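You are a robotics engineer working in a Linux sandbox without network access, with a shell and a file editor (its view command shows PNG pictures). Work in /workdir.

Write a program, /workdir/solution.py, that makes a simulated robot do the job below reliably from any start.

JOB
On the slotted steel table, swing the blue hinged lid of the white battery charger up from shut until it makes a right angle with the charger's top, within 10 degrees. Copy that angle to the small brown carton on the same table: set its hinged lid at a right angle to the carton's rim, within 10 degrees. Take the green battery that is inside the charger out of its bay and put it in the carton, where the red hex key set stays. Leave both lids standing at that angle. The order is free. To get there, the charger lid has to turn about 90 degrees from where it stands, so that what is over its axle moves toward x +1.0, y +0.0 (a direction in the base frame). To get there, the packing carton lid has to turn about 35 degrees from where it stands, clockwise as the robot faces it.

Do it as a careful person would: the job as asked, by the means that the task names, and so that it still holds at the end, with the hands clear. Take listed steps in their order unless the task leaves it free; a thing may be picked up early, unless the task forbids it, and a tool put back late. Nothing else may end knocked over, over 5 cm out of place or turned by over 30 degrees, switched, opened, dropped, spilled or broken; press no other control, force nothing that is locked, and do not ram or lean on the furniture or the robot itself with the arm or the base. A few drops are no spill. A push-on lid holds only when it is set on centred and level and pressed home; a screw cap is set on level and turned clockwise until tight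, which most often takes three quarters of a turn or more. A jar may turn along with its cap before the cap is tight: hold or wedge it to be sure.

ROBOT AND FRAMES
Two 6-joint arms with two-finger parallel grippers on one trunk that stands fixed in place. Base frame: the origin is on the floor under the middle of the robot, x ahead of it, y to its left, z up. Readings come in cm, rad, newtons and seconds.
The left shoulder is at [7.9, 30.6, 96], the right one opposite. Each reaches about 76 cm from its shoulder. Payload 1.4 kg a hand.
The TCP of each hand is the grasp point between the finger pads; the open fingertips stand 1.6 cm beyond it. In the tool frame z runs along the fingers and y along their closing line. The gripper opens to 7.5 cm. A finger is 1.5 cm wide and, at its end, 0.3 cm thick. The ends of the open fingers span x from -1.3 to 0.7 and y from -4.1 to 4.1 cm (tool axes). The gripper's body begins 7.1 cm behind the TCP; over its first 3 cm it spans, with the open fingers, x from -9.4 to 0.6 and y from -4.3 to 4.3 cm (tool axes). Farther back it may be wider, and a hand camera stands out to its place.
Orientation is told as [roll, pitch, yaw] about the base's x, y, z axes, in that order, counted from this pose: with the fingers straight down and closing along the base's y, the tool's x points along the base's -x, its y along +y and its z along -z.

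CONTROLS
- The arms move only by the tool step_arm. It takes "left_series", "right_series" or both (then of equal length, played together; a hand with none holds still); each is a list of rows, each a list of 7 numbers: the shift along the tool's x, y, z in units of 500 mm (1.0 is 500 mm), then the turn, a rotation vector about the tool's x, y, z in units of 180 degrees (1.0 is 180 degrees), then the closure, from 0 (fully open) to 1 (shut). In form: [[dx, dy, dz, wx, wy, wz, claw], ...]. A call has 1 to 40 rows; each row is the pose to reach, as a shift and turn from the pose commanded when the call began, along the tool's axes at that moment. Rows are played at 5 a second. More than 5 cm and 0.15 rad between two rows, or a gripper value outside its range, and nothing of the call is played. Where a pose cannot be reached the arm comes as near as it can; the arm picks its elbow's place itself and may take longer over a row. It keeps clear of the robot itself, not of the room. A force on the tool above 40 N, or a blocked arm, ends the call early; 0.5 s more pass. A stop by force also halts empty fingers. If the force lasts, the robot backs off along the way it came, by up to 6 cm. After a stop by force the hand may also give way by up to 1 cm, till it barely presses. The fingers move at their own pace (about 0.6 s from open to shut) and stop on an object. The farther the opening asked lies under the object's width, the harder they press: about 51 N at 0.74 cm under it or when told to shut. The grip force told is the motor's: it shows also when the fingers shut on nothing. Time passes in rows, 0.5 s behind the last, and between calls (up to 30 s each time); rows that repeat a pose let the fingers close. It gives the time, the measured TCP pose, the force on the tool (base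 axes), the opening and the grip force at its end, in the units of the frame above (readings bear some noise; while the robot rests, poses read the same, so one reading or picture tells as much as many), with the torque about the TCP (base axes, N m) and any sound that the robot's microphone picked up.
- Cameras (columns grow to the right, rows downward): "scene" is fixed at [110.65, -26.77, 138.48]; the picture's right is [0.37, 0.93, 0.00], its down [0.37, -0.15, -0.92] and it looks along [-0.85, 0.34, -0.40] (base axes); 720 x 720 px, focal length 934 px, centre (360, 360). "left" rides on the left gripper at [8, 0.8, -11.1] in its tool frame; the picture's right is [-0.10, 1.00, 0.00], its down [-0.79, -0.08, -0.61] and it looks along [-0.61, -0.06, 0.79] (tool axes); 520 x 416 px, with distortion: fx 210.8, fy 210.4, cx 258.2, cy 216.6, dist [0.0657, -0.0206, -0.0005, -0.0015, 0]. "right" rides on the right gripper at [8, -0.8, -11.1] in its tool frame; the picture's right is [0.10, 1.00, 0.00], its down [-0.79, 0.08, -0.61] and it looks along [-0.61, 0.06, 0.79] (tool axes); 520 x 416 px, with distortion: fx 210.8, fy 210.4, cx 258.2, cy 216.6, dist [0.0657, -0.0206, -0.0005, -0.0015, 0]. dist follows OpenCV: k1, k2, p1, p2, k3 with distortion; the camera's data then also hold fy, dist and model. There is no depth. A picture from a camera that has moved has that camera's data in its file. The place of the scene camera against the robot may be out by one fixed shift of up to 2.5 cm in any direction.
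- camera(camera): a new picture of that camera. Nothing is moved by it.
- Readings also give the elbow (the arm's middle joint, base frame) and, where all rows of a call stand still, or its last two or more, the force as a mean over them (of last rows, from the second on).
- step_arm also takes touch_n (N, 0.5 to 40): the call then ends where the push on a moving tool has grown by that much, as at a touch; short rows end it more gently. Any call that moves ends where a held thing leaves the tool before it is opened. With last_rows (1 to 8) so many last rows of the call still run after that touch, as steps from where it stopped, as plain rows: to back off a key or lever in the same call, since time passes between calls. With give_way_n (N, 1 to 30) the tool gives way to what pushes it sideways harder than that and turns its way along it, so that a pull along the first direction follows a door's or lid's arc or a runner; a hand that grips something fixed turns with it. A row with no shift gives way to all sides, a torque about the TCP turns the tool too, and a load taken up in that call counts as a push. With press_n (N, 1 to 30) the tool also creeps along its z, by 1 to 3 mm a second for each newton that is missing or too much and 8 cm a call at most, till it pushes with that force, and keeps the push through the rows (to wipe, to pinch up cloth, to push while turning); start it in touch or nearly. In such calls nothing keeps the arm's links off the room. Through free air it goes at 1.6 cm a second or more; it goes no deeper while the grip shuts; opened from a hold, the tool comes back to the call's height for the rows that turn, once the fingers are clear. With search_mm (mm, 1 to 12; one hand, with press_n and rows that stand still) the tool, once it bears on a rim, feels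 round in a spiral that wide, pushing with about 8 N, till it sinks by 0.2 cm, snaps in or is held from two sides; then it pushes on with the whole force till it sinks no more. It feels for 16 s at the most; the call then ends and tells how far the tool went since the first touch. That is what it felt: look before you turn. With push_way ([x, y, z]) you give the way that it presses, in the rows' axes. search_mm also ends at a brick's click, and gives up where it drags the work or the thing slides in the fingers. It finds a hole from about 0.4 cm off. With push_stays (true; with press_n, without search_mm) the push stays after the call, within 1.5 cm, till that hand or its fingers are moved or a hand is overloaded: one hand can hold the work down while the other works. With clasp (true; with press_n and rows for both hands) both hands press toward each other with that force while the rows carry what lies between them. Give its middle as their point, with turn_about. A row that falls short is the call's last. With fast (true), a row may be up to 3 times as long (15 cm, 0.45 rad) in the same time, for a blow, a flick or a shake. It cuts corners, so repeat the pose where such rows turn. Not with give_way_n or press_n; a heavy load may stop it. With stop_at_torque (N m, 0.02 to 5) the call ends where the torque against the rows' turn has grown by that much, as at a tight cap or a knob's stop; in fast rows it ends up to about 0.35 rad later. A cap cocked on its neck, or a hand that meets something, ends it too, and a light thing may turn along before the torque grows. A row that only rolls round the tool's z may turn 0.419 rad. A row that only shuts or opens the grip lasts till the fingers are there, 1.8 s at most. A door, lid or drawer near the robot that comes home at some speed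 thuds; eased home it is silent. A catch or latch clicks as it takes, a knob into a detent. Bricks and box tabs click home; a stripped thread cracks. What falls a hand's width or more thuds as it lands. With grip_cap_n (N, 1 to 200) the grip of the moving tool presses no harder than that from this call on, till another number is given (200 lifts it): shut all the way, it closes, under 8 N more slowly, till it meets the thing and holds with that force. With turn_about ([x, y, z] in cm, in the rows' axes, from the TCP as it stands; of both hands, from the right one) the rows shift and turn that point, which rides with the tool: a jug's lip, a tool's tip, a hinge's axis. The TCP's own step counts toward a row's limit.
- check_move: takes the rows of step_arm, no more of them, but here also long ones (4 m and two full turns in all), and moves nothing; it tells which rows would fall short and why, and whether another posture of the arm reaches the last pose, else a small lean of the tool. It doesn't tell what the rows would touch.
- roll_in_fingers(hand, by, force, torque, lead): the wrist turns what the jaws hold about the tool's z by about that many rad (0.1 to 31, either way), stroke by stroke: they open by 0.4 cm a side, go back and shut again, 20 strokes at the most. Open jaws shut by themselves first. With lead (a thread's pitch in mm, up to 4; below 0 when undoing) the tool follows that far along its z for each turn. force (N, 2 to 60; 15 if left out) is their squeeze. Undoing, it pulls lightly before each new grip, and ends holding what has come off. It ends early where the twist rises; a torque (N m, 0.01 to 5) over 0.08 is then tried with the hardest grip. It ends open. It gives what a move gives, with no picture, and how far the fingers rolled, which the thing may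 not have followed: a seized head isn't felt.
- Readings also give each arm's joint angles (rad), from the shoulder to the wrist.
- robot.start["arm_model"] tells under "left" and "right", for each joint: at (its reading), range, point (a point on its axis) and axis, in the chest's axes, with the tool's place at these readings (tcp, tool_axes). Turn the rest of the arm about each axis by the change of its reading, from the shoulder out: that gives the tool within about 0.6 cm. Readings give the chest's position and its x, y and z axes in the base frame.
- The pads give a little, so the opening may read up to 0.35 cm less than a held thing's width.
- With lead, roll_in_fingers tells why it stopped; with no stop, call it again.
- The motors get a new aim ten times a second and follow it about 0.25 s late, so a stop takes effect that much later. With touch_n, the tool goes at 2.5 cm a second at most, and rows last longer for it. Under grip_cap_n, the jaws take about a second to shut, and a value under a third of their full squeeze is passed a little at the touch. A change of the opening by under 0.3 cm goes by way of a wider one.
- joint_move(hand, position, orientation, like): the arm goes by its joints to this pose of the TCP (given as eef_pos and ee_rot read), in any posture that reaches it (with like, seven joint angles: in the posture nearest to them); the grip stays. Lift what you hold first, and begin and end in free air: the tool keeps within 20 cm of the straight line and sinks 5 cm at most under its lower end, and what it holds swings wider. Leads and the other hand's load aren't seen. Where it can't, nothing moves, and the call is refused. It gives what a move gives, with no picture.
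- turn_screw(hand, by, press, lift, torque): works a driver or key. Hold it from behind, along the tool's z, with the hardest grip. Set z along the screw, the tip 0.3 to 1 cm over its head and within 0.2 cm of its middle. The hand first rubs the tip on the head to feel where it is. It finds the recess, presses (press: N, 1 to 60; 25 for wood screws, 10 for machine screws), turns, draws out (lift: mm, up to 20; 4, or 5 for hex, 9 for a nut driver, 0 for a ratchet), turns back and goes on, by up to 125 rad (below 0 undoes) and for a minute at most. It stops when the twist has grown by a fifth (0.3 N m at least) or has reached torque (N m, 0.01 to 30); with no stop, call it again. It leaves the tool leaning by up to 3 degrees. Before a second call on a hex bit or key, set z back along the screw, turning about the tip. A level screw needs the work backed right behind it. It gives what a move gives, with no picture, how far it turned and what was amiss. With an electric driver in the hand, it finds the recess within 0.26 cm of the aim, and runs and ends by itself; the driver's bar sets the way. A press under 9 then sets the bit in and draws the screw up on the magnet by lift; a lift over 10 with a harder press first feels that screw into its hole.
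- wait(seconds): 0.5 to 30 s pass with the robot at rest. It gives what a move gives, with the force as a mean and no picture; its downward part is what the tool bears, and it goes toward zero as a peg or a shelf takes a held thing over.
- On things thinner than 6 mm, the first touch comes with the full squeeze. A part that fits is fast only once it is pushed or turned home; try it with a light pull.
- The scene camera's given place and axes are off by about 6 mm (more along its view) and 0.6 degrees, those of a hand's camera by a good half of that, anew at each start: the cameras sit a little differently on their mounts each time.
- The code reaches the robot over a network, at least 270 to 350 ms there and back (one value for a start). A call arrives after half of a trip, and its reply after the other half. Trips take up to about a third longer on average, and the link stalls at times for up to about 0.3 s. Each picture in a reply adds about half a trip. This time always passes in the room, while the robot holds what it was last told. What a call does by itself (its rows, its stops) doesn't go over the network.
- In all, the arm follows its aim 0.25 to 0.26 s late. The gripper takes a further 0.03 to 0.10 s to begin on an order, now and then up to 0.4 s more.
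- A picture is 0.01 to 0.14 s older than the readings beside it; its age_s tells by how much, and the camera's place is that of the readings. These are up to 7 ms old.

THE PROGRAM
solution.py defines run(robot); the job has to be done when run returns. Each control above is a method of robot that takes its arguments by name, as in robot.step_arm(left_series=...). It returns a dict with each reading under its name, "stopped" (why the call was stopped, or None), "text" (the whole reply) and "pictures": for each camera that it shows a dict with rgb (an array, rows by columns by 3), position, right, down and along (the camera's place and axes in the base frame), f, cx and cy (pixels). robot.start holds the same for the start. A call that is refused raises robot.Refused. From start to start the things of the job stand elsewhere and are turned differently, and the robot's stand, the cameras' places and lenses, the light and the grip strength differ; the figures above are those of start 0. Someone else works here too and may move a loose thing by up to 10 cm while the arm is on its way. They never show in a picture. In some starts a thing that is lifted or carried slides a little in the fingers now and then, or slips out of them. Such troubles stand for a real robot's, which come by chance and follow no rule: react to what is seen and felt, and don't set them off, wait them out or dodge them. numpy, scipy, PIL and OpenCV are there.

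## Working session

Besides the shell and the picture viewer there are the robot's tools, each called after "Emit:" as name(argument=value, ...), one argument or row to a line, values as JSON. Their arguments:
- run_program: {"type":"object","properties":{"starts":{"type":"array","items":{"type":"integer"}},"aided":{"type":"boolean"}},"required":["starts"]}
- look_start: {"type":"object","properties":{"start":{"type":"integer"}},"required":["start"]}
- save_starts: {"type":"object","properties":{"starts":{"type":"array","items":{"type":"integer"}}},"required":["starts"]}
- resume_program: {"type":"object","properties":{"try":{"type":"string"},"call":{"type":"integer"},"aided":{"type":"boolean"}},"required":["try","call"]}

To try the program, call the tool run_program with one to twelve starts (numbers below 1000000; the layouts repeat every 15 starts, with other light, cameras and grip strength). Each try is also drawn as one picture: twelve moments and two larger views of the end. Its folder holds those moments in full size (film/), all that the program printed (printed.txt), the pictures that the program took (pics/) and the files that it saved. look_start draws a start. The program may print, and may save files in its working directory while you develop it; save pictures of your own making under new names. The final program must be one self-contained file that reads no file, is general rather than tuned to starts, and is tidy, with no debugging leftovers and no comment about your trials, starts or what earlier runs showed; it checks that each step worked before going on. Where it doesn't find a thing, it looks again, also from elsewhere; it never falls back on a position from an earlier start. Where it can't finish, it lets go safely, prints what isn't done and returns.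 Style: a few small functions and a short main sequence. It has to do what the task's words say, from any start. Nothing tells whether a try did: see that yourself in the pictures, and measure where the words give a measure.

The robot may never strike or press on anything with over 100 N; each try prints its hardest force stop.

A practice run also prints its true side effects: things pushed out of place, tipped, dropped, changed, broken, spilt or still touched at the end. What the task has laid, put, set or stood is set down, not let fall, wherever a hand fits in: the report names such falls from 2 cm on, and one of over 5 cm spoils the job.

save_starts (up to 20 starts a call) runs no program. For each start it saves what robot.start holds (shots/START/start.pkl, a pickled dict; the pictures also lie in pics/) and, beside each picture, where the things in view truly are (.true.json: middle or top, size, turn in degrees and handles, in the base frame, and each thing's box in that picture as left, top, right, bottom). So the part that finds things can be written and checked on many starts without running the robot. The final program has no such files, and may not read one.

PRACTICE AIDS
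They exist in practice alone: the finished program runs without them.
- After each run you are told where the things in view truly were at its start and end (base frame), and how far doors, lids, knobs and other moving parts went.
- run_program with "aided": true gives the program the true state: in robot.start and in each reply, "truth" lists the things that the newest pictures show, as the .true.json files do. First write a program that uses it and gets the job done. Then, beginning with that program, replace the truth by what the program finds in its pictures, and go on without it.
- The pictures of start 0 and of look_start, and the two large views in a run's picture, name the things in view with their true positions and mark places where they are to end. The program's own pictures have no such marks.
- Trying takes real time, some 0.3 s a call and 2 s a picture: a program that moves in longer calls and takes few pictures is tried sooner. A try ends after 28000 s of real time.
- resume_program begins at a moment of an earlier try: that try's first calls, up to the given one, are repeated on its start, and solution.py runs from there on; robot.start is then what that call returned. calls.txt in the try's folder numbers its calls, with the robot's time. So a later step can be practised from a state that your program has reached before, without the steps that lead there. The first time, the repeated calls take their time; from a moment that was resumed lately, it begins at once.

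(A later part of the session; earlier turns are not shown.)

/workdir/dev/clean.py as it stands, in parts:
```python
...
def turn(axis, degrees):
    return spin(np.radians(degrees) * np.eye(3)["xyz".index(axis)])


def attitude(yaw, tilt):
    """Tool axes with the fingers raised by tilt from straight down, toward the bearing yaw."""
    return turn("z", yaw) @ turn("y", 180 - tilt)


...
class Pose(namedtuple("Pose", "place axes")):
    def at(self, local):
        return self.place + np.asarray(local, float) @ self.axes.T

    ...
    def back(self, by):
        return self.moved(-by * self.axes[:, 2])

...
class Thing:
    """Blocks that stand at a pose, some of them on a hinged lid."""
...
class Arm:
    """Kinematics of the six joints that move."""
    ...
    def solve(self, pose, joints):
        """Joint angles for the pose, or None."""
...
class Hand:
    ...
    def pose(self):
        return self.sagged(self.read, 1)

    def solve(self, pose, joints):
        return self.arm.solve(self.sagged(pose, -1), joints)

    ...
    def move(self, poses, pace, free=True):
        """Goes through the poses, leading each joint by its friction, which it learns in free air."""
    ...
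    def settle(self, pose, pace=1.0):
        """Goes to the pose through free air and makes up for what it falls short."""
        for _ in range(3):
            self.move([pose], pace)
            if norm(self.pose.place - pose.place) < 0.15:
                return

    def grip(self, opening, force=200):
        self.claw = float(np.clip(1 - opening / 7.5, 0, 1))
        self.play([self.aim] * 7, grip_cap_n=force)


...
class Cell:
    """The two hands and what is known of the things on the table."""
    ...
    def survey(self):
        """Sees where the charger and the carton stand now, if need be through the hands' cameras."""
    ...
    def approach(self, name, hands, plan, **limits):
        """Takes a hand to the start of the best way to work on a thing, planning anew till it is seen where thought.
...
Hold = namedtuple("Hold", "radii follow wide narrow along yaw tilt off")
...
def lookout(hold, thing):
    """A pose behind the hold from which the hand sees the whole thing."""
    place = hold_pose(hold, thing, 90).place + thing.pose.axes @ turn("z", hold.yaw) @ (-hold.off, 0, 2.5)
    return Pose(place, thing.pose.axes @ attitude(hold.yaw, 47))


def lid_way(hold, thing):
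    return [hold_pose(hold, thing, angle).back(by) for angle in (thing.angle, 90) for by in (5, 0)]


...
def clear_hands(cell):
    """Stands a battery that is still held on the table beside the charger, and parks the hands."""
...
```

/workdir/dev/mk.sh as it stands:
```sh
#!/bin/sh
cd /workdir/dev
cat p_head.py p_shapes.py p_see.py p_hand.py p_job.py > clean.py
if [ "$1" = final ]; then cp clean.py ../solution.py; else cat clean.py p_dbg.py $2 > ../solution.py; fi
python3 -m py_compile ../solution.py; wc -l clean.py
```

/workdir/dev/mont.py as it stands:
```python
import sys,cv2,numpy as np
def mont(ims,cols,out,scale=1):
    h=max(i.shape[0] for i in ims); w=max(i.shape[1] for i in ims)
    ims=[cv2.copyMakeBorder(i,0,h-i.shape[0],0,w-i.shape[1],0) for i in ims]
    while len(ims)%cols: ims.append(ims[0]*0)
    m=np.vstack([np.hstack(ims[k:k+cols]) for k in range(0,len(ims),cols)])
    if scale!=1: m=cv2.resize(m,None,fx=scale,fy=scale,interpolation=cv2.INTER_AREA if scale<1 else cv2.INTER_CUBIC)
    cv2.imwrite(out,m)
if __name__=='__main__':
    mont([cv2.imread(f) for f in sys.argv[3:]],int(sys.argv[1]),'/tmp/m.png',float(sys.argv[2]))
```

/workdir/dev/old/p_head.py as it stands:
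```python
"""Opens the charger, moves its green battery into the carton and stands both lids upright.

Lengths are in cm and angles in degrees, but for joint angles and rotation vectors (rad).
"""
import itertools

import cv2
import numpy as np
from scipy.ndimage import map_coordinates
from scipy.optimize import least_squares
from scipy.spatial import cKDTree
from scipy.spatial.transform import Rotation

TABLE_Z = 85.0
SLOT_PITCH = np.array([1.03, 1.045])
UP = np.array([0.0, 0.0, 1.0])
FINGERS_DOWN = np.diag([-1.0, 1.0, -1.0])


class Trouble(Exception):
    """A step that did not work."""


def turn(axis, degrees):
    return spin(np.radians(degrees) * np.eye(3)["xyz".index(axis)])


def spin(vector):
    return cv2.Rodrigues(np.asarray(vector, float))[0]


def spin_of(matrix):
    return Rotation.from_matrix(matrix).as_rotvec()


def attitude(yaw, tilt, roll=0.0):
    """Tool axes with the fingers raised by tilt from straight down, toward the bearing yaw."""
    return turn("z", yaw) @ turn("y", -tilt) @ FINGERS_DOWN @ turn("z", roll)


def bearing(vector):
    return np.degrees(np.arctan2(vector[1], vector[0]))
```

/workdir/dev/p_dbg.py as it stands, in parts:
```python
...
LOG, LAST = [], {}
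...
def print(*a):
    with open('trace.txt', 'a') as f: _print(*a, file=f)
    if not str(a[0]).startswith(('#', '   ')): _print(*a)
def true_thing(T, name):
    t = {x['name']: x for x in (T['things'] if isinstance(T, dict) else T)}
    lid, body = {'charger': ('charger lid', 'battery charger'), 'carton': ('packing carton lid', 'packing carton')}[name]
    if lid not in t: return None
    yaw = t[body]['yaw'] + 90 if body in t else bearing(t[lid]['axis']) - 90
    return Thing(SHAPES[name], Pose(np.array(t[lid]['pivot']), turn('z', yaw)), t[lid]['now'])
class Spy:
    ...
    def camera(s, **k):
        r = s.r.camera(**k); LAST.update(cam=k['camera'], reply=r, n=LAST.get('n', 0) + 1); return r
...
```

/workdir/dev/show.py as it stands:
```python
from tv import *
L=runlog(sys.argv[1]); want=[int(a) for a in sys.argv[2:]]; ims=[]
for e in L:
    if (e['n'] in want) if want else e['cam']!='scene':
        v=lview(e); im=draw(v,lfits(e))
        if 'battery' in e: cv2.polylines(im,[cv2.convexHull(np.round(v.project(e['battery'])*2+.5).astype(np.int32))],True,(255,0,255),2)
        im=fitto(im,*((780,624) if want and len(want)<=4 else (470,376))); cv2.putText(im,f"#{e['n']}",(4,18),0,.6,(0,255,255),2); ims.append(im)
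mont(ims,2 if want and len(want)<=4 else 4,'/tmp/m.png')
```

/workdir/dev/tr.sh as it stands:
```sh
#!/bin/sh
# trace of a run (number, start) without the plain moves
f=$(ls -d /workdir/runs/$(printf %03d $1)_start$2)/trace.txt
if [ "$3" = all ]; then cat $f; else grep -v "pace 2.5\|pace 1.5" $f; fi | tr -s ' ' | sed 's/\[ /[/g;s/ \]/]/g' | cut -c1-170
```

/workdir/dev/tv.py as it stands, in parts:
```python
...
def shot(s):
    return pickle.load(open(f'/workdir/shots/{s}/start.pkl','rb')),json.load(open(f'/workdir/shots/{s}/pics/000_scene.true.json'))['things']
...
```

Emit:
run_program(
  starts=[307,312],
  aided=true,
)

```text
start 307: the program ran to its end; ended at 151 s after 56 calls; force stops 0; side effects: charger was pushed out of place; picture: runs/019_start307/film.png
truly, at the start (base frame, cm): charger lid middle [56.0, -22.0, 91.2], turned to 0.1 degrees (shut 0.0, open 105.0); packing carton lid middle [58.6, 9.5, 97.6], turned to 125.0 degrees (shut 0.0, open 125.0); packing carton middle [50.2, 1.9, 88.0], turned -48.0 degrees; battery charger middle [55.2, -22.0, 88.2], turned -90.0 degrees; hex key set middle [47.9, 4.5, 86.7], turned -138.0 degrees; battery charger cord middle [67.9, -25.9, 86.5]; alkaline battery middle [69.3, 15.8, 87.9], turned -140.0 degrees; alkaline battery middle [69.3, 10.1, 87.9], turned -115.0 degrees; battery charger plug middle [77.9, -30.0, 87.1], turned -90.0 degrees; battery tray middle [74.5, 13.0, 85.8], turned -88.0 degrees; rechargeable battery middle [74.5, 9.9, 87.9], turned -65.0 degrees; alkaline battery middle [79.7, 15.4, 87.9], turned -40.0 degrees; zinc carbon battery middle [79.7, 9.7, 87.9], turned -15.0 degrees
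truly, at the end (base frame, cm): charger lid middle [66.5, -21.9, 91.2], turned to 0.0 degrees (shut 0.0, open 105.0); packing carton lid middle [58.6, 9.5, 97.6], turned to 125.0 degrees (shut 0.0, open 125.0); packing carton middle [50.2, 1.9, 88.0], turned -48.0 degrees; battery charger middle [65.8, -21.9, 88.2], turned -92.0 degrees; battery charger cord middle [77.9, -26.9, 86.5]; hex key set middle [47.9, 4.5, 86.7], turned -138.0 degrees; battery charger plug middle [86.5, -33.4, 87.1], turned -107.0 degrees; blackened torch bulb middle [86.5, -5.0, 86.9], turned -90.0 degrees; alkaline battery middle [69.3, 10.1, 87.9], turned -115.0 degrees; bulb rack middle [86.5, -3.0, 85.8], turned -90.0 degrees; torch bulb middle [86.5, -1.0, 86.9], turned -90.0 degrees; rechargeable battery middle [74.5, 9.9, 87.9], turned -65.0 degrees; torch bulb middle [86.5, 3.0, 86.9], turned -90.0 degrees; zinc carbon battery middle [79.7, 9.7, 87.9], turned -15.0 degrees; battery tray middle [74.5, 13.0, 85.8], turned -88.0 degrees; alkaline battery middle [69.3, 15.8, 87.9], turned -140.0 degrees
truly, parts that move: charger lid turns from 0 (shut) to 105 (open) degrees: 0.1 at the start, -0 to 53.5 on the way, 0 at the end; packing carton lid turns from 0 (shut) to 125 (open) degrees: 125 at the start, 125 to 125 on the way, 125 at the end; green torch switch slides from 0 (shut) to 7 (open) mm: 0 at the start, 0 to 0 on the way, 0 at the end
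R cap 2 r1 7.7 grip 7.1 5.2 from 0.1 to 53.4 slid [2.4 0.  0. ] err [-1.25  0.22 -0.7 ] | back -0.0 [1.1 0.1]
R cap 3 r1 7.7 grip 7.4 6.5 from 0.0 to 47.9 slid [ 4.  -0.3  0. ] err [-2.14  0.03 -2.54] | back -0.0 [0.1 0. ]
R cap 3 r1 7.4 grip 6.0 5.6 from 0.1 to 48.8 slid [ 2.6  0.  -0.1] err [-1.47  0.2  -0.73] | back -0.0 [0.9 0. ]
Traceback (most recent call last):
  File "solution.py", line 1009, in run
    try: _run(Spy(robot))
         ~~~~^^^^^^^^^^^^
  File "solution.py", line 1020, in _run
    cell.approach("charger", [hand], lambda t: (6.0, {hold: [lookout(hold, t), *lid_way(hold, t)]}), target="charger")
    ~~~~~~~~~~~~~^^^^^^^^^^^^^^^^^^^^^^^^^^^^^^^^^^^^^^^^^^^^^^^^^^^^^^^^^^^^^^^^^^^^^^^^^^^^^^^^^^^^^^^^^^^^^^^^^^^^^
  File "solution.py", line 716, in approach
    hand, key = self.choose(hands, opening, ways, **limits)
                ~~~~~~~~~~~^^^^^^^^^^^^^^^^^^^^^^^^^^^^^^^^
  File "solution.py", line 979, in g
    out = f(self, *a, **k); after(self, out, *a, **k); return out
  File "solution.py", line 691, in choose
    raise Trouble("there is no room or reach for the hand")
<run_path>.Trouble: there is no room or reach for the hand

start 312: the program ran to its end; ended at 295 s after 112 calls; force stops 0; side effects: none; picture: runs/019_start312/film.png
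truly, at the start (base frame, cm): charger lid middle [51.0, -22.0, 91.2], turned to 0.1 degrees (shut 0.0, open 105.0); packing carton lid middle [49.8, 21.8, 97.6], turned to 125.0 degrees (shut 0.0, open 125.0); packing carton middle [45.2, 11.4, 88.0], turned -24.0 degrees; battery charger middle [50.2, -22.0, 88.2], turned -90.0 degrees; hex key set middle [42.0, 12.8, 86.7], turned -114.0 degrees; alkaline battery middle [64.3, 15.8, 87.9], turned -140.0 degrees; battery charger cord middle [62.9, -25.9, 86.5]; alkaline battery middle [64.3, 10.1, 87.9], turned -115.0 degrees; battery tray middle [69.5, 13.0, 85.8], turned -88.0 degrees; rechargeable battery middle [69.5, 9.9, 87.9], turned -65.0 degrees; alkaline battery middle [74.7, 15.4, 87.9], turned -40.0 degrees; zinc carbon battery middle [74.7, 9.7, 87.9], turned -15.0 degrees; limit switch roller lever middle [74.3, 51.6, 87.6], turned to -0.0 degrees (shut 0.0, open 9.0); optical fibre middle [80.0, 44.8, 91.0]; torch head middle [77.3, 57.7, 90.1], turned -90.0 degrees; torch bulb middle [81.5, 3.0, 86.9], turned -90.0 degrees
truly, at the end (base frame, cm): charger lid middle [55.1, -21.5, 91.2], turned to 0.1 degrees (shut 0.0, open 105.0); packing carton lid middle [49.8, 21.8, 97.6], turned to 125.0 degrees (shut 0.0, open 125.0); packing carton middle [45.2, 11.4, 88.0], turned -24.0 degrees; battery charger middle [54.4, -21.5, 88.2], turned -95.0 degrees; battery charger cord middle [66.5, -26.4, 86.9]; hex key set middle [42.0, 12.8, 86.7], turned -114.0 degrees; alkaline battery middle [64.3, 10.1, 87.9], turned -115.0 degrees; rechargeable battery middle [69.5, 9.9, 87.9], turned -65.0 degrees; blackened torch bulb middle [81.5, -5.0, 86.9], turned -90.0 degrees; bulb rack middle [81.5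, -3.0, 85.8], turned -90.0 degrees; torch bulb middle [81.5, -1.0, 86.9], turned -90.0 degrees; alkaline battery middle [64.3, 15.8, 87.9], turned -140.0 degrees; battery tray middle [69.5, 13.0, 85.8], turned -88.0 degrees; zinc carbon battery middle [74.7, 9.7, 87.9], turned -15.0 degrees; torch bulb middle [81.5, 3.0, 86.9], turned -90.0 degrees
truly, parts that move: charger lid turns from 0 (shut) to 105 (open) degrees: 0.1 at the start, 0 to 89.8 on the way, 0.1 at the end; packing carton lid turns from 0 (shut) to 125 (open) degrees: 125 at the start, 125 to 125 on the way, 125 at the end; limit switch roller lever turns from 0 (shut) to 9 (open) degrees: -0 at the start, -0 to -0 on the way, -0 at the end; second sprung charger contact slides from 0 (shut) to 2 (open) mm: -0 at the start, -0 to -0 on the way, -0 at the end; first sprung charger contact slides from 0 (shut) to 2 (open) mm: -0 at the start, -0 to 0.7 on the way, 0.7 at the end
R cap 2 r1 7.7 grip 5.7 4.6 from 0.1 to 89.3 slid [-0.1  0.   0. ] err [-0.26 -0.22  0.13] | back -0.0 [-0.1 -0.1]
R cap 3 r1 7.7 grip 6.5 5.9 from 0.0 to 86.6 slid [-0.1  0.   0. ] err [-0.41 -0.19  0.18] | back -0.0 [-0.2 -0.1]
R cap 3 r1 7.4 grip 5.9 4.9 from 0.0 to 58.8 slid [3.1 0.1 0. ] err [-1.59 -0.05 -0.98] | back 0.5 [-0.2  0. ]
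R cap 2 r1 7.4 grip 6.8 5.8 from 0.0 to 86.7 slid [0.3 0.  0. ] err [-0.44 -0.23  0.4 ] | back -0.0 [0. 0.]
R cap 3 r1 8.0 grip 6.1 4.9 from 0.0 to 89.8 slid [-0.1  0.   0. ] err [-0.36 -0.25 -0.09] | back -0.0 [0. 0.]
R cap 5 r1 7.4 grip 6.9 6.3 from 0.0 to 52.8 slid [2.8 0.  0. ] err [-1.27  0.03 -0.63] | back 0.8 [-1.9  0.1]
R cap 3 r1 7.1 grip 6.1 5.8 from 0.0 to 73.5 slid [1.1 0.  0. ] err [-0.72 -0.12  0.56] | back -0.0 [-0.5  0.1]
```

```bash
cd /workdir/dev; cat > x_swing.py <<'E'

def hold_pose(hold, thing, angle):
    spot = turn("y", angle) @ (-np.interp(angle, (0, 40, 90), hold.radii), hold.along, 0.15)
    axes = thing.pose.axes @ turn("y", hold.follow * (angle - 90)) @ attitude(hold.yaw, hold.tilt)
    return Pose(thing.pose.at(spot) - axes @ (-0.35, 0, 1.0), axes)
TRIALS = [(7.75, 8.2, 8.2), (7.95, 8.3, 8.3), (7.55, 8.3, 8.2), (8.15, 8.4, 8.4), (7.75, 8.7, 8.5), (7.95, 8.0, 8.1), (8.35, 8.5, 8.5)]
def _run(robot):
    cell = Cell(robot); clear_hands(cell); cell.survey()
    hand = cell.hands[0]
    def truth():
        return true_thing(robot.camera(camera="right")["truth"], "charger")
    def take(hold, cap):
        cell.approach("charger", [hand], lambda t: (6.0, {hold: [lookout(hold, t), *lid_way(hold, t)]}), target="charger")
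        cell.approach("charger", [hand], lambda t: (6.0, {hold: lid_way(hold, t)}), target="charger")
        thing = cell.things["charger"]
        hand.settle(hold_pose(hold, thing, thing.angle)); hand.grip(0, cap); return thing
    for radii in TRIALS:
        hold = Hold(radii, 0.16, 6.0, 0.0, 0, 0, 46, 10)
        thing = take(hold, 2.5); T0 = truth(); g0 = LAST['step']['right_gripper_force']; lost = ''
        try: hand.move([hold_pose(hold, thing, a) for a in np.linspace(0, 90, 10)], 0.6, free=False)
        except Trouble as t: lost = str(t)[29:50]
        T1 = truth(); e = hand.pose.place - hold_pose(hold, thing, 90).place; g1 = LAST['step']['right_gripper_force']
        print(f"R {radii} grip {g0} {g1} open {hand.opening} from {T0.angle} to {T1.angle} slid {(T1.pose.place - T0.pose.place)} err {e} {lost}")
        hand.grip(6.0); hand.move([hand.pose.back(5)], 1.5)
        cell.things["charger"] = Thing(thing.shape, thing.pose, T1.angle)
        if T1.angle > 5:
            hold = Hold((7.9, 7.9, 7.9), 0.16, 6.0, 0.0, 0, 0, 46, 10); seen = take(hold, 2.5)
            with suppress(Trouble): hand.move([hold_pose(hold, seen, a) for a in np.linspace(seen.angle, -4, 8)], 0.6, free=False)
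            hand.grip(6.0); hand.move([hand.pose.back(5)], 1.5)
            cell.things["charger"] = Thing(seen.shape, seen.pose, 0)
E
./mk.sh dev x_swing.py
```

```text
946 clean.py
```

Emit:
run_program(
  starts=[307,312,126],
  aided=true,
)

```text
start 307: the program ran to its end; ended at 465 s after 174 calls; force stops 0; side effects: none; picture: runs/020_start307/film.png
truly, at the start (base frame, cm): charger lid middle [56.0, -22.0, 91.2], turned to 0.1 degrees (shut 0.0, open 105.0); packing carton lid middle [58.6, 9.5, 97.6], turned to 125.0 degrees (shut 0.0, open 125.0); packing carton middle [50.2, 1.9, 88.0], turned -48.0 degrees; battery charger middle [55.2, -22.0, 88.2], turned -90.0 degrees; hex key set middle [47.9, 4.5, 86.7], turned -138.0 degrees; battery charger cord middle [67.9, -25.9, 86.5]; alkaline battery middle [69.3, 15.8, 87.9], turned -140.0 degrees; alkaline battery middle [69.3, 10.1, 87.9], turned -115.0 degrees; battery charger plug middle [77.9, -30.0, 87.1], turned -90.0 degrees; battery tray middle [74.5, 13.0, 85.8], turned -88.0 degrees; rechargeable battery middle [74.5, 9.9, 87.9], turned -65.0 degrees; alkaline battery middle [79.7, 15.4, 87.9], turned -40.0 degrees; zinc carbon battery middle [79.7, 9.7, 87.9], turned -15.0 degrees
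truly, at the end (base frame, cm): charger lid middle [57.7, -21.3, 92.1], turned to 13.0 degrees (shut 0.0, open 105.0); packing carton lid middle [58.6, 9.5, 97.6], turned to 125.0 degrees (shut 0.0, open 125.0); rechargeable battery middle [58.1, -18.4, 88.7], turned -95.0 degrees; packing carton middle [50.2, 1.9, 88.0], turned -48.0 degrees; battery charger middle [57.0, -21.2, 88.2], turned -96.0 degrees; battery charger cord middle [69.2, -26.0, 86.9]; hex key set middle [47.9, 4.5, 86.7], turned -138.0 degrees; battery charger plug middle [78.6, -30.1, 87.1], turned -87.0 degrees; alkaline battery middle [69.3, 10.1, 87.9], turned -115.0 degrees; rechargeable battery middle [74.5, 9.9, 87.9], turned -65.0 degrees; blackened torch bulb middle [86.5, -5.0, 86.9], turned -90.0 degrees; bulb rack middle [86.5, -3.0, 85.8], turned -90.0 degrees; alkaline battery middle [69.3, 15.8, 87.9], turned -140.0 degrees; torch bulb middle [86.5, -1.0, 86.9], turned -90.0 degrees; zinc carbon battery middle [79.7, 9.7, 87.9], turned -15.0 degrees; battery tray middle [74.5, 13.0, 85.8], turned -88.0 degrees
truly, parts that move: charger lid turns from 0 (shut) to 105 (open) degrees: 0.1 at the start, -0 to 91.4 on the way, 13 at the end; packing carton lid turns from 0 (shut) to 125 (open) degrees: 125 at the start, 125 to 125 on the way, 125 at the end; second sprung charger contact slides from 0 (shut) to 2 (open) mm: -0 at the start, -0 to -0 on the way, -0 at the end; first sprung charger contact slides from 0 (shut) to 2 (open) mm: -0 at the start, -0 to 0.7 on the way, -0 at the end
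R (7.75, 8.2, 8.2) grip 5.1 5.7 open 3.61 from 0.1 to 89.0 slid [-0.2 -0.1  0.1] err [-0.54  0.09 -0.03] 
R (7.95, 8.3, 8.3) grip 5.0 5.4 open 3.62 from 0.0 to 87.4 slid [ 0.1 -0.1  0. ] err [-0.9   0.07 -0.19] 
R (7.55, 8.3, 8.2) grip 6.7 5.6 open 3.59 from 0.1 to 68.3 slid [ 1.5 -0.1  0. ] err [-1.4   0.1  -0.69] 
R (8.15, 8.4, 8.4) grip 6.2 5.6 open 3.55 from 0.1 to 90.9 slid [0.  0.  0.1] err [-0.65  0.2  -0.21] 
R (7.75, 8.7, 8.5) grip 7.2 5.8 open 3.57 from -0.0 to 67.8 slid [1.2 0.  0. ] err [-1.53  0.29 -0.9 ] 
R (7.95, 8.0, 8.1) grip 5.7 5.9 open 3.61 from -0.0 to 61.2 slid [ 2.4 -0.1  0. ] err [-1.42  0.37 -1.06] 
R (8.35, 8.5, 8.5) grip 4.9 5.9 open 3.6 from 0.0 to 90.1 slid [-0.1 -0.1  0. ] err [-0.27  0.13 -0.18]

start 312: the program ran to its end; ended at 216 s after 77 calls; force stops 0; side effects: none; picture: runs/020_start312/film.png
truly, at the start (base frame, cm): charger lid middle [51.0, -22.0, 91.2], turned to 0.1 degrees (shut 0.0, open 105.0); packing carton lid middle [49.8, 21.8, 97.6], turned to 125.0 degrees (shut 0.0, open 125.0); packing carton middle [45.2, 11.4, 88.0], turned -24.0 degrees; battery charger middle [50.2, -22.0, 88.2], turned -90.0 degrees; hex key set middle [42.0, 12.8, 86.7], turned -114.0 degrees; alkaline battery middle [64.3, 15.8, 87.9], turned -140.0 degrees; battery charger cord middle [62.9, -25.9, 86.5]; alkaline battery middle [64.3, 10.1, 87.9], turned -115.0 degrees; battery tray middle [69.5, 13.0, 85.8], turned -88.0 degrees; rechargeable battery middle [69.5, 9.9, 87.9], turned -65.0 degrees; alkaline battery middle [74.7, 15.4, 87.9], turned -40.0 degrees; zinc carbon battery middle [74.7, 9.7, 87.9], turned -15.0 degrees; limit switch roller lever middle [74.3, 51.6, 87.6], turned to -0.0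 degrees (shut 0.0, open 9.0); optical fibre middle [80.0, 44.8, 91.0]; torch head middle [77.3, 57.7, 90.1], turned -90.0 degrees; torch bulb middle [81.5, 3.0, 86.9], turned -90.0 degrees
truly, at the end (base frame, cm): charger lid middle [50.6, -21.9, 91.2], turned to 0.0 degrees (shut 0.0, open 105.0); packing carton lid middle [49.8, 21.8, 97.6], turned to 125.0 degrees (shut 0.0, open 125.0); packing carton middle [45.2, 11.4, 88.0], turned -24.0 degrees; battery charger middle [49.8, -21.9, 88.2], turned -90.0 degrees; battery charger cord middle [62.6, -26.0, 86.5]; hex key set middle [42.0, 12.8, 86.7], turned -114.0 degrees; alkaline battery middle [64.3, 10.1, 87.9], turned -115.0 degrees; blackened torch bulb middle [81.5, -5.0, 86.9], turned -90.0 degrees; rechargeable battery middle [69.5, 9.9, 87.9], turned -65.0 degrees; bulb rack middle [81.5, -3.0, 85.8], turned -90.0 degrees; alkaline battery middle [64.3, 15.8, 87.9], turned -140.0 degrees; torch bulb middle [81.5, -1.0, 86.9], turned -90.0 degrees; battery tray middle [69.5, 13.0, 85.8], turned -88.0 degrees; zinc carbon battery middle [74.7, 9.7, 87.9], turned -15.0 degrees; torch bulb middle [81.5, 3.0, 86.9], turned -90.0 degrees
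truly, parts that move: charger lid turns from 0 (shut) to 105 (open) degrees: 0.1 at the start, -0 to 90.6 on the way, 0 at the end; packing carton lid turns from 0 (shut) to 125 (open) degrees: 125 at the start, 125 to 125 on the way, 125 at the end; limit switch roller lever turns from 0 (shut) to 9 (open) degrees: -0 at the start, -0 to -0 on the way, -0 at the end; second sprung charger contact slides from 0 (shut) to 2 (open) mm: -0 at the start, -0 to -0 on the way, -0 at the end; first sprung charger contact slides from 0 (shut) to 2 (open) mm: -0 at the start, -0 to 0.7 on the way, 0.7 at the end
R (7.75, 8.2, 8.2) grip 5.3 5.4 open 3.58 from 0.1 to 90.1 slid [-0.1  0.   0.1] err [-0.45 -0.12 -0.2 ] 
R (7.95, 8.3, 8.3) grip 6.5 5.4 open 3.61 from 0.0 to 90.2 slid [-0.1 -0.1  0. ] err [-0.4  -0.29 -0.35] 
R (7.55, 8.3, 8.2) grip 6.1 5.4 open 3.59 from 0.0 to 90.3 slid [-0.1  0.   0.1] err [-0.47 -0.2  -0.31] 
Traceback (most recent call last):
  File "solution.py", line 1009, in run
    try: _run(Spy(robot))
         ~~~~^^^^^^^^^^^^
  File "solution.py", line 1040, in _run
    hand.grip(6.0); hand.move([hand.pose.back(5)], 1.5)
    ~~~~~~~~~^^^^^
  File "solution.py", line 979, in g
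    out = f(self, *a, **k); after(self, out, *a, **k); return out
  File "solution.py", line 600, in grip
    self.play([self.aim] * 7, grip_cap_n=force)
    ~~~~~~~~~^^^^^^^^^^^^^^^^^^^^^^^^^^^^^^^^^^
  File "solution.py", line 568, in play
    raise Trouble(f"the {self.side} hand stopped short ({reply['stopped'] or 'out of reach'})")
<run_path>.Trouble: the right hand stopped short (out of reach)

start 126: the program ran to its end; ended at 149 s after 54 calls; force stops 0; side effects: none; picture: runs/020_start126/film.png
truly, at the start (base frame, cm): charger lid middle [56.0, -22.0, 91.2], turned to 0.1 degrees (shut 0.0, open 105.0); packing carton lid middle [58.7, 9.9, 97.6], turned to 125.0 degrees (shut 0.0, open 125.0); packing carton middle [48.3, 5.3, 88.0], turned -66.0 degrees; battery charger middle [55.2, -22.0, 88.2], turned -90.0 degrees; hex key set middle [46.9, 8.5, 86.7], turned -156.0 degrees; battery charger cord middle [67.9, -25.9, 86.5]; alkaline battery middle [69.3, 15.8, 87.9], turned -140.0 degrees; alkaline battery middle [69.3, 10.1, 87.9], turned -115.0 degrees; battery charger plug middle [77.9, -30.0, 87.1], turned -90.0 degrees; battery tray middle [74.5, 13.0, 85.8], turned -88.0 degrees; rechargeable battery middle [74.5, 9.9, 87.9], turned -65.0 degrees; alkaline battery middle [79.7, 15.4, 87.9], turned -40.0 degrees; zinc carbon battery middle [79.7, 9.7, 87.9], turned -15.0 degrees
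truly, at the end (base frame, cm): charger lid middle [55.7, -21.9, 91.2], turned to 0.0 degrees (shut 0.0, open 105.0); packing carton lid middle [58.7, 9.9, 97.6], turned to 125.0 degrees (shut 0.0, open 125.0); packing carton middle [48.3, 5.3, 88.0], turned -66.0 degrees; battery charger middle [55.0, -21.9, 88.2], turned -89.0 degrees; battery charger cord middle [67.8, -25.9, 86.5]; battery charger plug middle [77.9, -30.0, 87.1], turned -90.0 degrees; hex key set middle [46.9, 8.5, 86.7], turned -156.0 degrees; alkaline battery middle [69.3, 10.1, 87.9], turned -115.0 degrees; blackened torch bulb middle [86.5, -5.0, 86.9], turned -90.0 degrees; rechargeable battery middle [74.5, 9.9, 87.9], turned -65.0 degrees; bulb rack middle [86.5, -3.0, 85.8], turned -90.0 degrees; torch bulb middle [86.5, -1.0, 86.9], turned -90.0 degrees; alkaline battery middle [69.3, 15.8, 87.9], turned -140.0 degrees; battery tray middle [74.5, 13.0, 85.8], turned -88.0 degrees; zinc carbon battery middle [79.7, 9.7, 87.9], turned -15.0 degrees; torch bulb middle [86.5, 3.0, 86.9], turned -90.0 degrees
truly, parts that move: charger lid turns from 0 (shut) to 105 (open) degrees: 0.1 at the start, -0 to 90.3 on the way, 0 at the end; packing carton lid turns from 0 (shut) to 125 (open) degrees: 125 at the start, 125 to 125 on the way, 125 at the end; first sprung charger contact slides from 0 (shut) to 2 (open) mm: -0 at the start, -0 to 0.7 on the way, 0.7 at the end; second sprung charger contact slides from 0 (shut) to 2 (open) mm: -0 at the start, -0 to -0 on the way, -0 at the end
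R (7.75, 8.2, 8.2) grip 3.2 2.4 open 3.6 from 0.1 to 88.8 slid [0. 0. 0.] err [ 0.03 -0.13  0.1 ] 
R (7.95, 8.3, 8.3) grip 4.9 5.3 open 3.56 from 0.0 to 90.2 slid [-0.1  0.   0. ] err [-0.14 -0.3  -0.12] 
Traceback (most recent call last):
  File "solution.py", line 1009, in run
    try: _run(Spy(robot))
         ~~~~^^^^^^^^^^^^
  File "solution.py", line 1040, in _run
    hand.grip(6.0); hand.move([hand.pose.back(5)], 1.5)
    ~~~~~~~~~^^^^^
  File "solution.py", line 979, in g
    out = f(self, *a, **k); after(self, out, *a, **k); return out
  File "solution.py", line 600, in grip
    self.play([self.aim] * 7, grip_cap_n=force)
    ~~~~~~~~~^^^^^^^^^^^^^^^^^^^^^^^^^^^^^^^^^^
  File "solution.py", line 568, in play
    raise Trouble(f"the {self.side} hand stopped short ({reply['stopped'] or 'out of reach'})")
<run_path>.Trouble: the right hand stopped short (out of reach)
```

```bash
cd /workdir/dev; ./tr.sh 20 312 all | grep -B7 -A2 '!!' | cut -c1-250 | head -30; ./tr.sh 20 126 all | grep -B4 -A2 '!!' | head -20;  tail -4 ../runs/020_start126/calls.txt | cut -c1-400; python3 show.py 20:307 15 16 17 18 >/dev/null
```

```text
#71 t=196.2 look right at [49.07 -21.63 103.76] lean [-0.76 4.02 1.58] sag [-1.21 -0.2 -1.16]
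#71 right charger [53.36 -21.89 91.69] yaw -0.5 angle 90.8 merit 49 | true [54.6 -22. 91.7] yaw -1.0 angle 90.4
#72 t=200.9 move right pace 1.0 to [52.66 -21.88 100.04] err [-0.04 -0.06 -0.19] F [-4.9, -0.4, -1.9] open 6.0
#73 t=202.5 move right pace 1.0 to [52.66 -21.88 100.04] err [0.12 0.08 0.02] F [-4.7, 0.1, -0.9] open 6.0
#74 grip right (0, 2.5) -> 3.57 5.6
 .. heard: click
#75 t=213.8 move right pace 0.6 to [44.42 -21.81 91.47] err [0.46 0.41 0.95] F [-2.0, -0.8, 4.2] open 3.58
 !! None ["right hand out of reach, approached as far as the arm can: row 1 (row 1: the arm can't take that pose from this posture; short by 0.0 cm and 0.052 rad)"]
 !! resync
Traceback (most recent call last):
 File "solution.py", line 1009, in run
#50 t=134.9 move right pace 1.0 to [59.05 -22.64 100.13] err [-0. 0.06 -0.02] F [-2.3, -0.8, -0.9] open 5.97
#51 grip right (0, 2.5) -> 3.61 5.5
 .. heard: click
#52 t=146.3 move right pace 0.6 to [50.84 -22.62 91.56] err [0.12 0.37 0.5] F [-0.3, -0.6, 3.7] open 3.61
 !! None ["right hand out of reach, approached as far as the arm can: row 1 (row 1: the arm can't take that pose from this posture; short by 0.0 cm and 0.052 rad)"]
 !! resync
Traceback (most recent call last):
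 File "solution.py", line 1009, in run
51 138.9 s step_arm
52 146.3 s step_arm
53 147.9 s step_arm
54 148.9 s joint_moveTraceback (most recent call last):
  File "/workdir/dev/show.py", line 8, in <module>
    mont(ims,2 if want and len(want)<=4 else 4,'/tmp/m.png')
    ~~~~^^^^^^^^^^^^^^^^^^^^^^^^^^^^^^^^^^^^^^^^^^^^^^^^^^^^
  File "/workdir/dev/mont.py", line 3, in mont
    h=max(i.shape[0] for i in ims); w=max(i.shape[1] for i in ims)
ValueError: max() iterable argument is empty
```

```bash
cd /workdir/dev; cat > t12.py <<'E'
from tv import *
st,T=shot(6); a=Arm(st,'right'); print(np.array(st['arm_model']['right']['range']))
q=np.array(st['right_joint angles'])[Arm.JOINTS]
for p,t in (((50.84,-22.6,91.56),61),((44.4,-21.8,91.5),61),((44.4,-21.8,91.5),65),((56,-17,91.5),61),((64,-17,99.9),46)):
    print(p,t,a.solve(Pose(np.array(p),attitude(0,t)),q))
E
python3 t12.py; grep -h "!!" ../runs/0*/trace.txt | cut -c1-140 | sort | uniq -c | sort -rn | head -20
```

```text
[[-2.58  3.02]
 [-1.54  2.06]
 [ 0.    0.  ]
 [ 0.03  3.05]
 [-1.54  1.54]
 [ 0.03  3.11]
 [-2.06  2.06]]
(50.84, -22.6, 91.56) 61 [ 0.22  0.17  2.27 -0.36  1.77  0.11]
(44.4, -21.8, 91.5) 61 [ 0.31 -0.05  2.51 -0.36  1.84  0.15]
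(44.4, -21.8, 91.5) 65 [ 0.31 -0.04  2.57 -0.5   1.86  0.14]
(56, -17, 91.5) 61 [ 0.33  0.39  1.98 -0.27  1.86  0.17]
(64, -17, 99.9) 46 [0.26 0.8  0.8  0.76 1.76 0.18]
      3    !! None ["right hand out of reach, approached as far as the arm can: row 1 (row 1: the arm can't take that pose from this posture; short 
      2    !! stopped in row 6 (right hand): the held thing left the tool; the commanded pose is now the measured one []
      2    !! resync
      1    !! stopped in row 9 (right hand): the held thing left the tool; the commanded pose is now the measured one []
      1    !! stopped in row 9 (left hand): the held thing left the tool; the commanded pose is now the measured one []
      1    !! stopped in row 8 (right hand): the held thing left the tool; the commanded pose is now the measured one []
      1    !! stopped in row 7 (right hand): the held thing left the tool; the commanded pose is now the measured one []
      1    !! stopped in row 7 (left hand): the held thing left the tool; the commanded pose is now the measured one []
      1    !! stopped in row 5 (left hand): the held thing left the tool; the commanded pose is now the measured one []
      1    !! stopped in row 4 (right hand): the held thing left the tool; the commanded pose is now the measured one []
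      1    !! stopped in row 20 (right hand): the held thing left the tool; the commanded pose is now the measured one []
      1    !! stopped in row 17 (right hand): the held thing left the tool; the commanded pose is now the measured one []
      1    !! stopped in row 14 (left hand): the held thing left the tool; the commanded pose is now the measured one []
```

```bash
cd /workdir/dev; python3 - <<'E'
s=open('x_swing.py').read()
i=s.index('TRIALS = '); j=s.index('\n',i)
s=s[:i]+'TRIALS = [(r, r + 0.15, r + 0.15) for r in (8.35, 8.75, 8.15, 8.55, 8.95, 8.35)]'+s[j:]
s=s.replace("np.linspace(seen.angle, -4, 8)], 0.6, free=False)\n            hand.grip(6.0); hand","np.linspace(seen.angle, -3, 8)], 0.6, free=False)\n            with suppress(Trouble): hand.grip(6.0)\n            hand").replace("(7.9, 7.9, 7.9)","(8.1, 8.1, 8.1)").replace("hand.grip(0, cap); return","hand.grip(0, cap); cell.tried = []; return")
s=s.replace("np.linspace(0, 90, 10)","np.linspace(thing.angle, 90, 10)").replace('slid {(T1.pose.place - T0.pose.place)}','slid {(T1.pose.place - T0.pose.place)[0]:.1f}').replace("err {e} ","")
open('x_swing.py','w').write(s)
E
./mk.sh dev x_swing.py
```

```text
946 clean.py
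```

Emit:
run_program(
  starts=[307,126,310,303],
  aided=true,
)

```text
start 307: the program ran to its end; ended at 363 s after 136 calls; force stops 0; side effects: none; picture: runs/021_start307/film.png
truly, at the start (base frame, cm): charger lid middle [56.0, -22.0, 91.2], turned to 0.1 degrees (shut 0.0, open 105.0); packing carton lid middle [58.6, 9.5, 97.6], turned to 125.0 degrees (shut 0.0, open 125.0); packing carton middle [50.2, 1.9, 88.0], turned -48.0 degrees; battery charger middle [55.2, -22.0, 88.2], turned -90.0 degrees; hex key set middle [47.9, 4.5, 86.7], turned -138.0 degrees; battery charger cord middle [67.9, -25.9, 86.5]; alkaline battery middle [69.3, 15.8, 87.9], turned -140.0 degrees; alkaline battery middle [69.3, 10.1, 87.9], turned -115.0 degrees; battery charger plug middle [77.9, -30.0, 87.1], turned -90.0 degrees; battery tray middle [74.5, 13.0, 85.8], turned -88.0 degrees; rechargeable battery middle [74.5, 9.9, 87.9], turned -65.0 degrees; alkaline battery middle [79.7, 15.4, 87.9], turned -40.0 degrees; zinc carbon battery middle [79.7, 9.7, 87.9], turned -15.0 degrees
truly, at the end (base frame, cm): charger lid middle [55.5, -21.9, 91.2], turned to 0.0 degrees (shut 0.0, open 105.0); packing carton lid middle [58.6, 9.5, 97.6], turned to 125.0 degrees (shut 0.0, open 125.0); packing carton middle [50.2, 1.9, 88.0], turned -48.0 degrees; battery charger middle [54.8, -21.9, 88.2], turned -89.0 degrees; battery charger cord middle [67.6, -25.8, 86.4]; hex key set middle [47.9, 4.5, 86.7], turned -138.0 degrees; battery charger plug middle [77.8, -30.0, 87.1], turned -90.0 degrees; alkaline battery middle [69.3, 10.1, 87.9], turned -115.0 degrees; rechargeable battery middle [74.5, 9.9, 87.9], turned -65.0 degrees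; blackened torch bulb middle [86.5, -5.0, 86.9], turned -90.0 degrees; alkaline battery middle [69.3, 15.8, 87.9], turned -140.0 degrees
truly, parts that move: charger lid turns from 0 (shut) to 105 (open) degrees: 0.1 at the start, -0 to 95.2 on the way, 0 at the end; packing carton lid turns from 0 (shut) to 125 (open) degrees: 125 at the start, 125 to 125 on the way, 125 at the end; first sprung charger contact slides from 0 (shut) to 2 (open) mm: -0 at the start, -0 to 0.7 on the way, 0.7 at the end; second sprung charger contact slides from 0 (shut) to 2 (open) mm: -0 at the start, -0 to -0 on the way, -0 at the end
R (8.35, 8.5, 8.5) grip 6.5 5.8 open 3.61 from 0.1 to 88.4 slid 0.2 
R (8.75, 8.9, 8.9) grip 5.0 5.1 open 3.6 from 0.0 to 95.0 slid 0.0 
R (8.15, 8.3, 8.3) grip 6.0 5.0 open 3.58 from 0.0 to 90.8 slid 0.0 
R (8.55, 8.700000000000001, 8.700000000000001) grip 6.1 4.9 open 3.58 from 0.1 to 91.7 slid 0.0 
R (8.95, 9.1, 9.1) grip 4.9 0.0 open 2.71 from 0.0 to 0.0 slid 0.0 (stopped in row 5 (ri
R (8.35, 8.5, 8.5) grip 6.6 5.3 open 3.57 from 0.1 to 88.7 slid -0.1

start 126: the program ran to its end; ended at 267 s after 101 calls; force stops 0; side effects: none; picture: runs/021_start126/film.png
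truly, at the start (base frame, cm): charger lid middle [56.0, -22.0, 91.2], turned to 0.1 degrees (shut 0.0, open 105.0); packing carton lid middle [58.7, 9.9, 97.6], turned to 125.0 degrees (shut 0.0, open 125.0); packing carton middle [48.3, 5.3, 88.0], turned -66.0 degrees; battery charger middle [55.2, -22.0, 88.2], turned -90.0 degrees; hex key set middle [46.9, 8.5, 86.7], turned -156.0 degrees; battery charger cord middle [67.9, -25.9, 86.5]; alkaline battery middle [69.3, 15.8, 87.9], turned -140.0 degrees; alkaline battery middle [69.3, 10.1, 87.9], turned -115.0 degrees; battery charger plug middle [77.9, -30.0, 87.1], turned -90.0 degrees; battery tray middle [74.5, 13.0, 85.8], turned -88.0 degrees; rechargeable battery middle [74.5, 9.9, 87.9], turned -65.0 degrees; alkaline battery middle [79.7, 15.4, 87.9], turned -40.0 degrees; zinc carbon battery middle [79.7, 9.7, 87.9], turned -15.0 degrees
truly, at the end (base frame, cm): charger lid middle [55.5, -21.9, 91.2], turned to 0.0 degrees (shut 0.0, open 105.0); packing carton lid middle [58.7, 9.9, 97.6], turned to 125.0 degrees (shut 0.0, open 125.0); packing carton middle [48.3, 5.3, 88.0], turned -66.0 degrees; battery charger middle [54.8, -21.9, 88.2], turned -90.0 degrees; battery charger cord middle [67.6, -25.9, 86.4]; hex key set middle [46.9, 8.5, 86.7], turned -156.0 degrees; battery charger plug middle [77.9, -30.0, 87.1], turned -90.0 degrees; alkaline battery middle [69.3, 10.1, 87.9], turned -115.0 degrees; rechargeable battery middle [74.5, 9.9, 87.9], turned -65.0 degrees; blackened torch bulb middle [86.5, -5.0, 86.9], turned -90.0 degrees; alkaline battery middle [69.3, 15.8, 87.9], turned -140.0 degrees
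truly, parts that move: charger lid turns from 0 (shut) to 105 (open) degrees: 0.1 at the start, 0 to 92.2 on the way, 0 at the end; packing carton lid turns from 0 (shut) to 125 (open) degrees: 125 at the start, 125 to 125 on the way, 125 at the end; first sprung charger contact slides from 0 (shut) to 2 (open) mm: -0 at the start, -0 to 0.7 on the way, 0.7 at the end; second sprung charger contact slides from 0 (shut) to 2 (open) mm: -0 at the start, -0 to -0 on the way, -0 at the end
R (8.35, 8.5, 8.5) grip 0.6 0.4 open 0.0 from 0.1 to 0.0 slid 0.0 
R (8.75, 8.9, 8.9) grip 18.3 17.7 open 0.0 from 0.0 to 0.0 slid 0.0 
R (8.15, 8.3, 8.3) grip 3.5 3.6 open 3.59 from 0.0 to 90.5 slid 0.0 
R (8.55, 8.700000000000001, 8.700000000000001) grip 5.0 0.0 open 2.8 from 0.1 to 0.1 slid 0.0 (stopped in row 5 (ri
R (8.95, 9.1, 9.1) grip 12.0 11.7 open 0.0 from 0.1 to 0.1 slid 0.0 
R (8.35, 8.5, 8.5) grip 3.3 3.3 open 3.61 from 0.0 to 92.1 slid 0.0

start 310: the program ran to its end; ended at 372 s after 135 calls; force stops 0; side effects: none; picture: runs/021_start310/film.png
truly, at the start (base frame, cm): charger lid middle [61.0, -17.0, 91.2], turned to 0.1 degrees (shut 0.0, open 105.0); packing carton lid middle [58.3, 22.6, 97.6], turned to 125.0 degrees (shut 0.0, open 125.0); packing carton middle [53.7, 12.2, 88.0], turned -24.0 degrees; battery charger middle [60.2, -17.0, 88.2], turned -90.0 degrees; hex key set middle [50.5, 13.6, 86.7], turned -114.0 degrees; battery charger cord middle [72.9, -20.9, 86.5]; battery charger plug middle [82.9, -25.0, 87.1], turned -90.0 degrees; alkaline battery middle [74.3, 20.8, 87.9], turned -140.0 degrees
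truly, at the end (base frame, cm): charger lid middle [60.4, -16.7, 91.2], turned to 0.0 degrees (shut 0.0, open 105.0); packing carton lid middle [58.3, 22.6, 97.6], turned to 125.0 degrees (shut 0.0, open 125.0); packing carton middle [53.7, 12.2, 88.0], turned -24.0 degrees; battery charger middle [59.7, -16.8, 88.2], turned -89.0 degrees; battery charger cord middle [72.6, -20.7, 86.4]; hex key set middle [50.5, 13.6, 86.7], turned -114.0 degrees; battery charger plug middle [82.8, -25.0, 87.1], turned -91.0 degrees; alkaline battery middle [74.3, 15.1, 87.9], turned -115.0 degrees; rechargeable battery middle [79.5, 14.9, 87.9], turned -65.0 degrees; blackened torch bulb middle [91.5, 0.0, 86.9], turned -90.0 degrees
truly, parts that move: charger lid turns from 0 (shut) to 105 (open) degrees: 0.1 at the start, -0 to 93.6 on the way, 0 at the end; packing carton lid turns from 0 (shut) to 125 (open) degrees: 125 at the start, 125 to 125 on the way, 125 at the end; second sprung charger contact slides from 0 (shut) to 2 (open) mm: -0 at the start, -0 to -0 on the way, -0 at the end; first sprung charger contact slides from 0 (shut) to 2 (open) mm: -0 at the start, -0 to 0.7 on the way, 0.7 at the end
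R (8.35, 8.5, 8.5) grip 4.3 5.4 open 3.6 from -0.0 to 93.4 slid 0.0 
R (8.75, 8.9, 8.9) grip 4.7 5.8 open 3.59 from 0.0 to 89.9 slid 0.0 
R (8.15, 8.3, 8.3) grip 4.8 5.3 open 3.61 from -0.0 to 88.5 slid -0.1 
R (8.55, 8.700000000000001, 8.700000000000001) grip 4.4 5.7 open 3.6 from 0.0 to 91.1 slid 0.0 
R (8.95, 9.1, 9.1) grip 13.2 13.3 open 0.02 from 0.0 to 0.0 slid 0.0 
R (8.35, 8.5, 8.5) grip 5.9 5.6 open 3.62 from 0.0 to 92.0 slid 0.0

start 303: the program ran to its end; ended at 33 s after 9 calls; force stops 0; side effects: none; picture: runs/021_start303/film.png
truly, at the start (base frame, cm): charger lid middle [61.0, -17.0, 91.2], turned to 0.1 degrees (shut 0.0, open 105.0); packing carton lid middle [59.2, 14.7, 97.6], turned to 125.0 degrees (shut 0.0, open 125.0); packing carton middle [57.0, 3.5, 88.0], turned -11.0 degrees; battery charger middle [60.2, -17.0, 88.2], turned -90.0 degrees; hex key set middle [53.6, 4.2, 86.7], turned -101.0 degrees; battery charger cord middle [72.9, -20.9, 86.5]; alkaline battery middle [74.3, 20.8, 87.9], turned -140.0 degrees; alkaline battery middle [74.3, 15.1, 87.9], turned -115.0 degrees; battery tray middle [79.5, 18.0, 85.8], turned -88.0 degrees; rechargeable battery middle [79.5, 14.9, 87.9], turned -65.0 degrees; battery charger plug middle [82.9, -25.0, 87.1], turned -90.0 degrees
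truly, at the end (base frame, cm): charger lid middle [61.0, -17.0, 91.2], turned to 0.1 degrees (shut 0.0, open 105.0); packing carton lid middle [59.2, 14.7, 97.6], turned to 125.0 degrees (shut 0.0, open 125.0); packing carton middle [57.0, 3.5, 88.0], turned -11.0 degrees; battery charger middle [60.2, -17.0, 88.2], turned -90.0 degrees; battery charger cord middle [72.9, -20.9, 86.5]; hex key set middle [53.6, 4.2, 86.7], turned -101.0 degrees; battery charger plug middle [82.9, -25.0, 87.1], turned -90.0 degrees; alkaline battery middle [74.3, 15.1, 87.9], turned -115.0 degrees; rechargeable battery middle [79.5, 14.9, 87.9], turned -65.0 degrees
truly, parts that move: charger lid turns from 0 (shut) to 105 (open) degrees: 0.1 at the start, 0.1 to 0.1 on the way, 0.1 at the end; packing carton lid turns from 0 (shut) to 125 (open) degrees: 125 at the start, 125 to 125 on the way, 125 at the end
Traceback (most recent call last):
  File "solution.py", line 1009, in run
    try: _run(Spy(robot))
         ~~~~^^^^^^^^^^^^
  File "solution.py", line 1030, in _run
    thing = take(hold, 2.5); T0 = truth(); g0 = LAST['step']['right_gripper_force']; lost = ''
  File "solution.py", line 1024, in take
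    cell.approach("charger", [hand], lambda t: (6.0, {hold: [lookout(hold, t), *lid_way(hold, t)]}), target="charger")
    ~~~~~~~~~~~~~^^^^^^^^^^^^^^^^^^^^^^^^^^^^^^^^^^^^^^^^^^^^^^^^^^^^^^^^^^^^^^^^^^^^^^^^^^^^^^^^^^^^^^^^^^^^^^^^^^^^^
  File "solution.py", line 716, in approach
    hand, key = self.choose(hands, opening, ways, **limits)
                ~~~~~~~~~~~^^^^^^^^^^^^^^^^^^^^^^^^^^^^^^^^
  File "solution.py", line 979, in g
    out = f(self, *a, **k); after(self, out, *a, **k); return out
  File "solution.py", line 691, in choose
    raise Trouble("there is no room or reach for the hand")
<run_path>.Trouble: there is no room or reach for the hand
```

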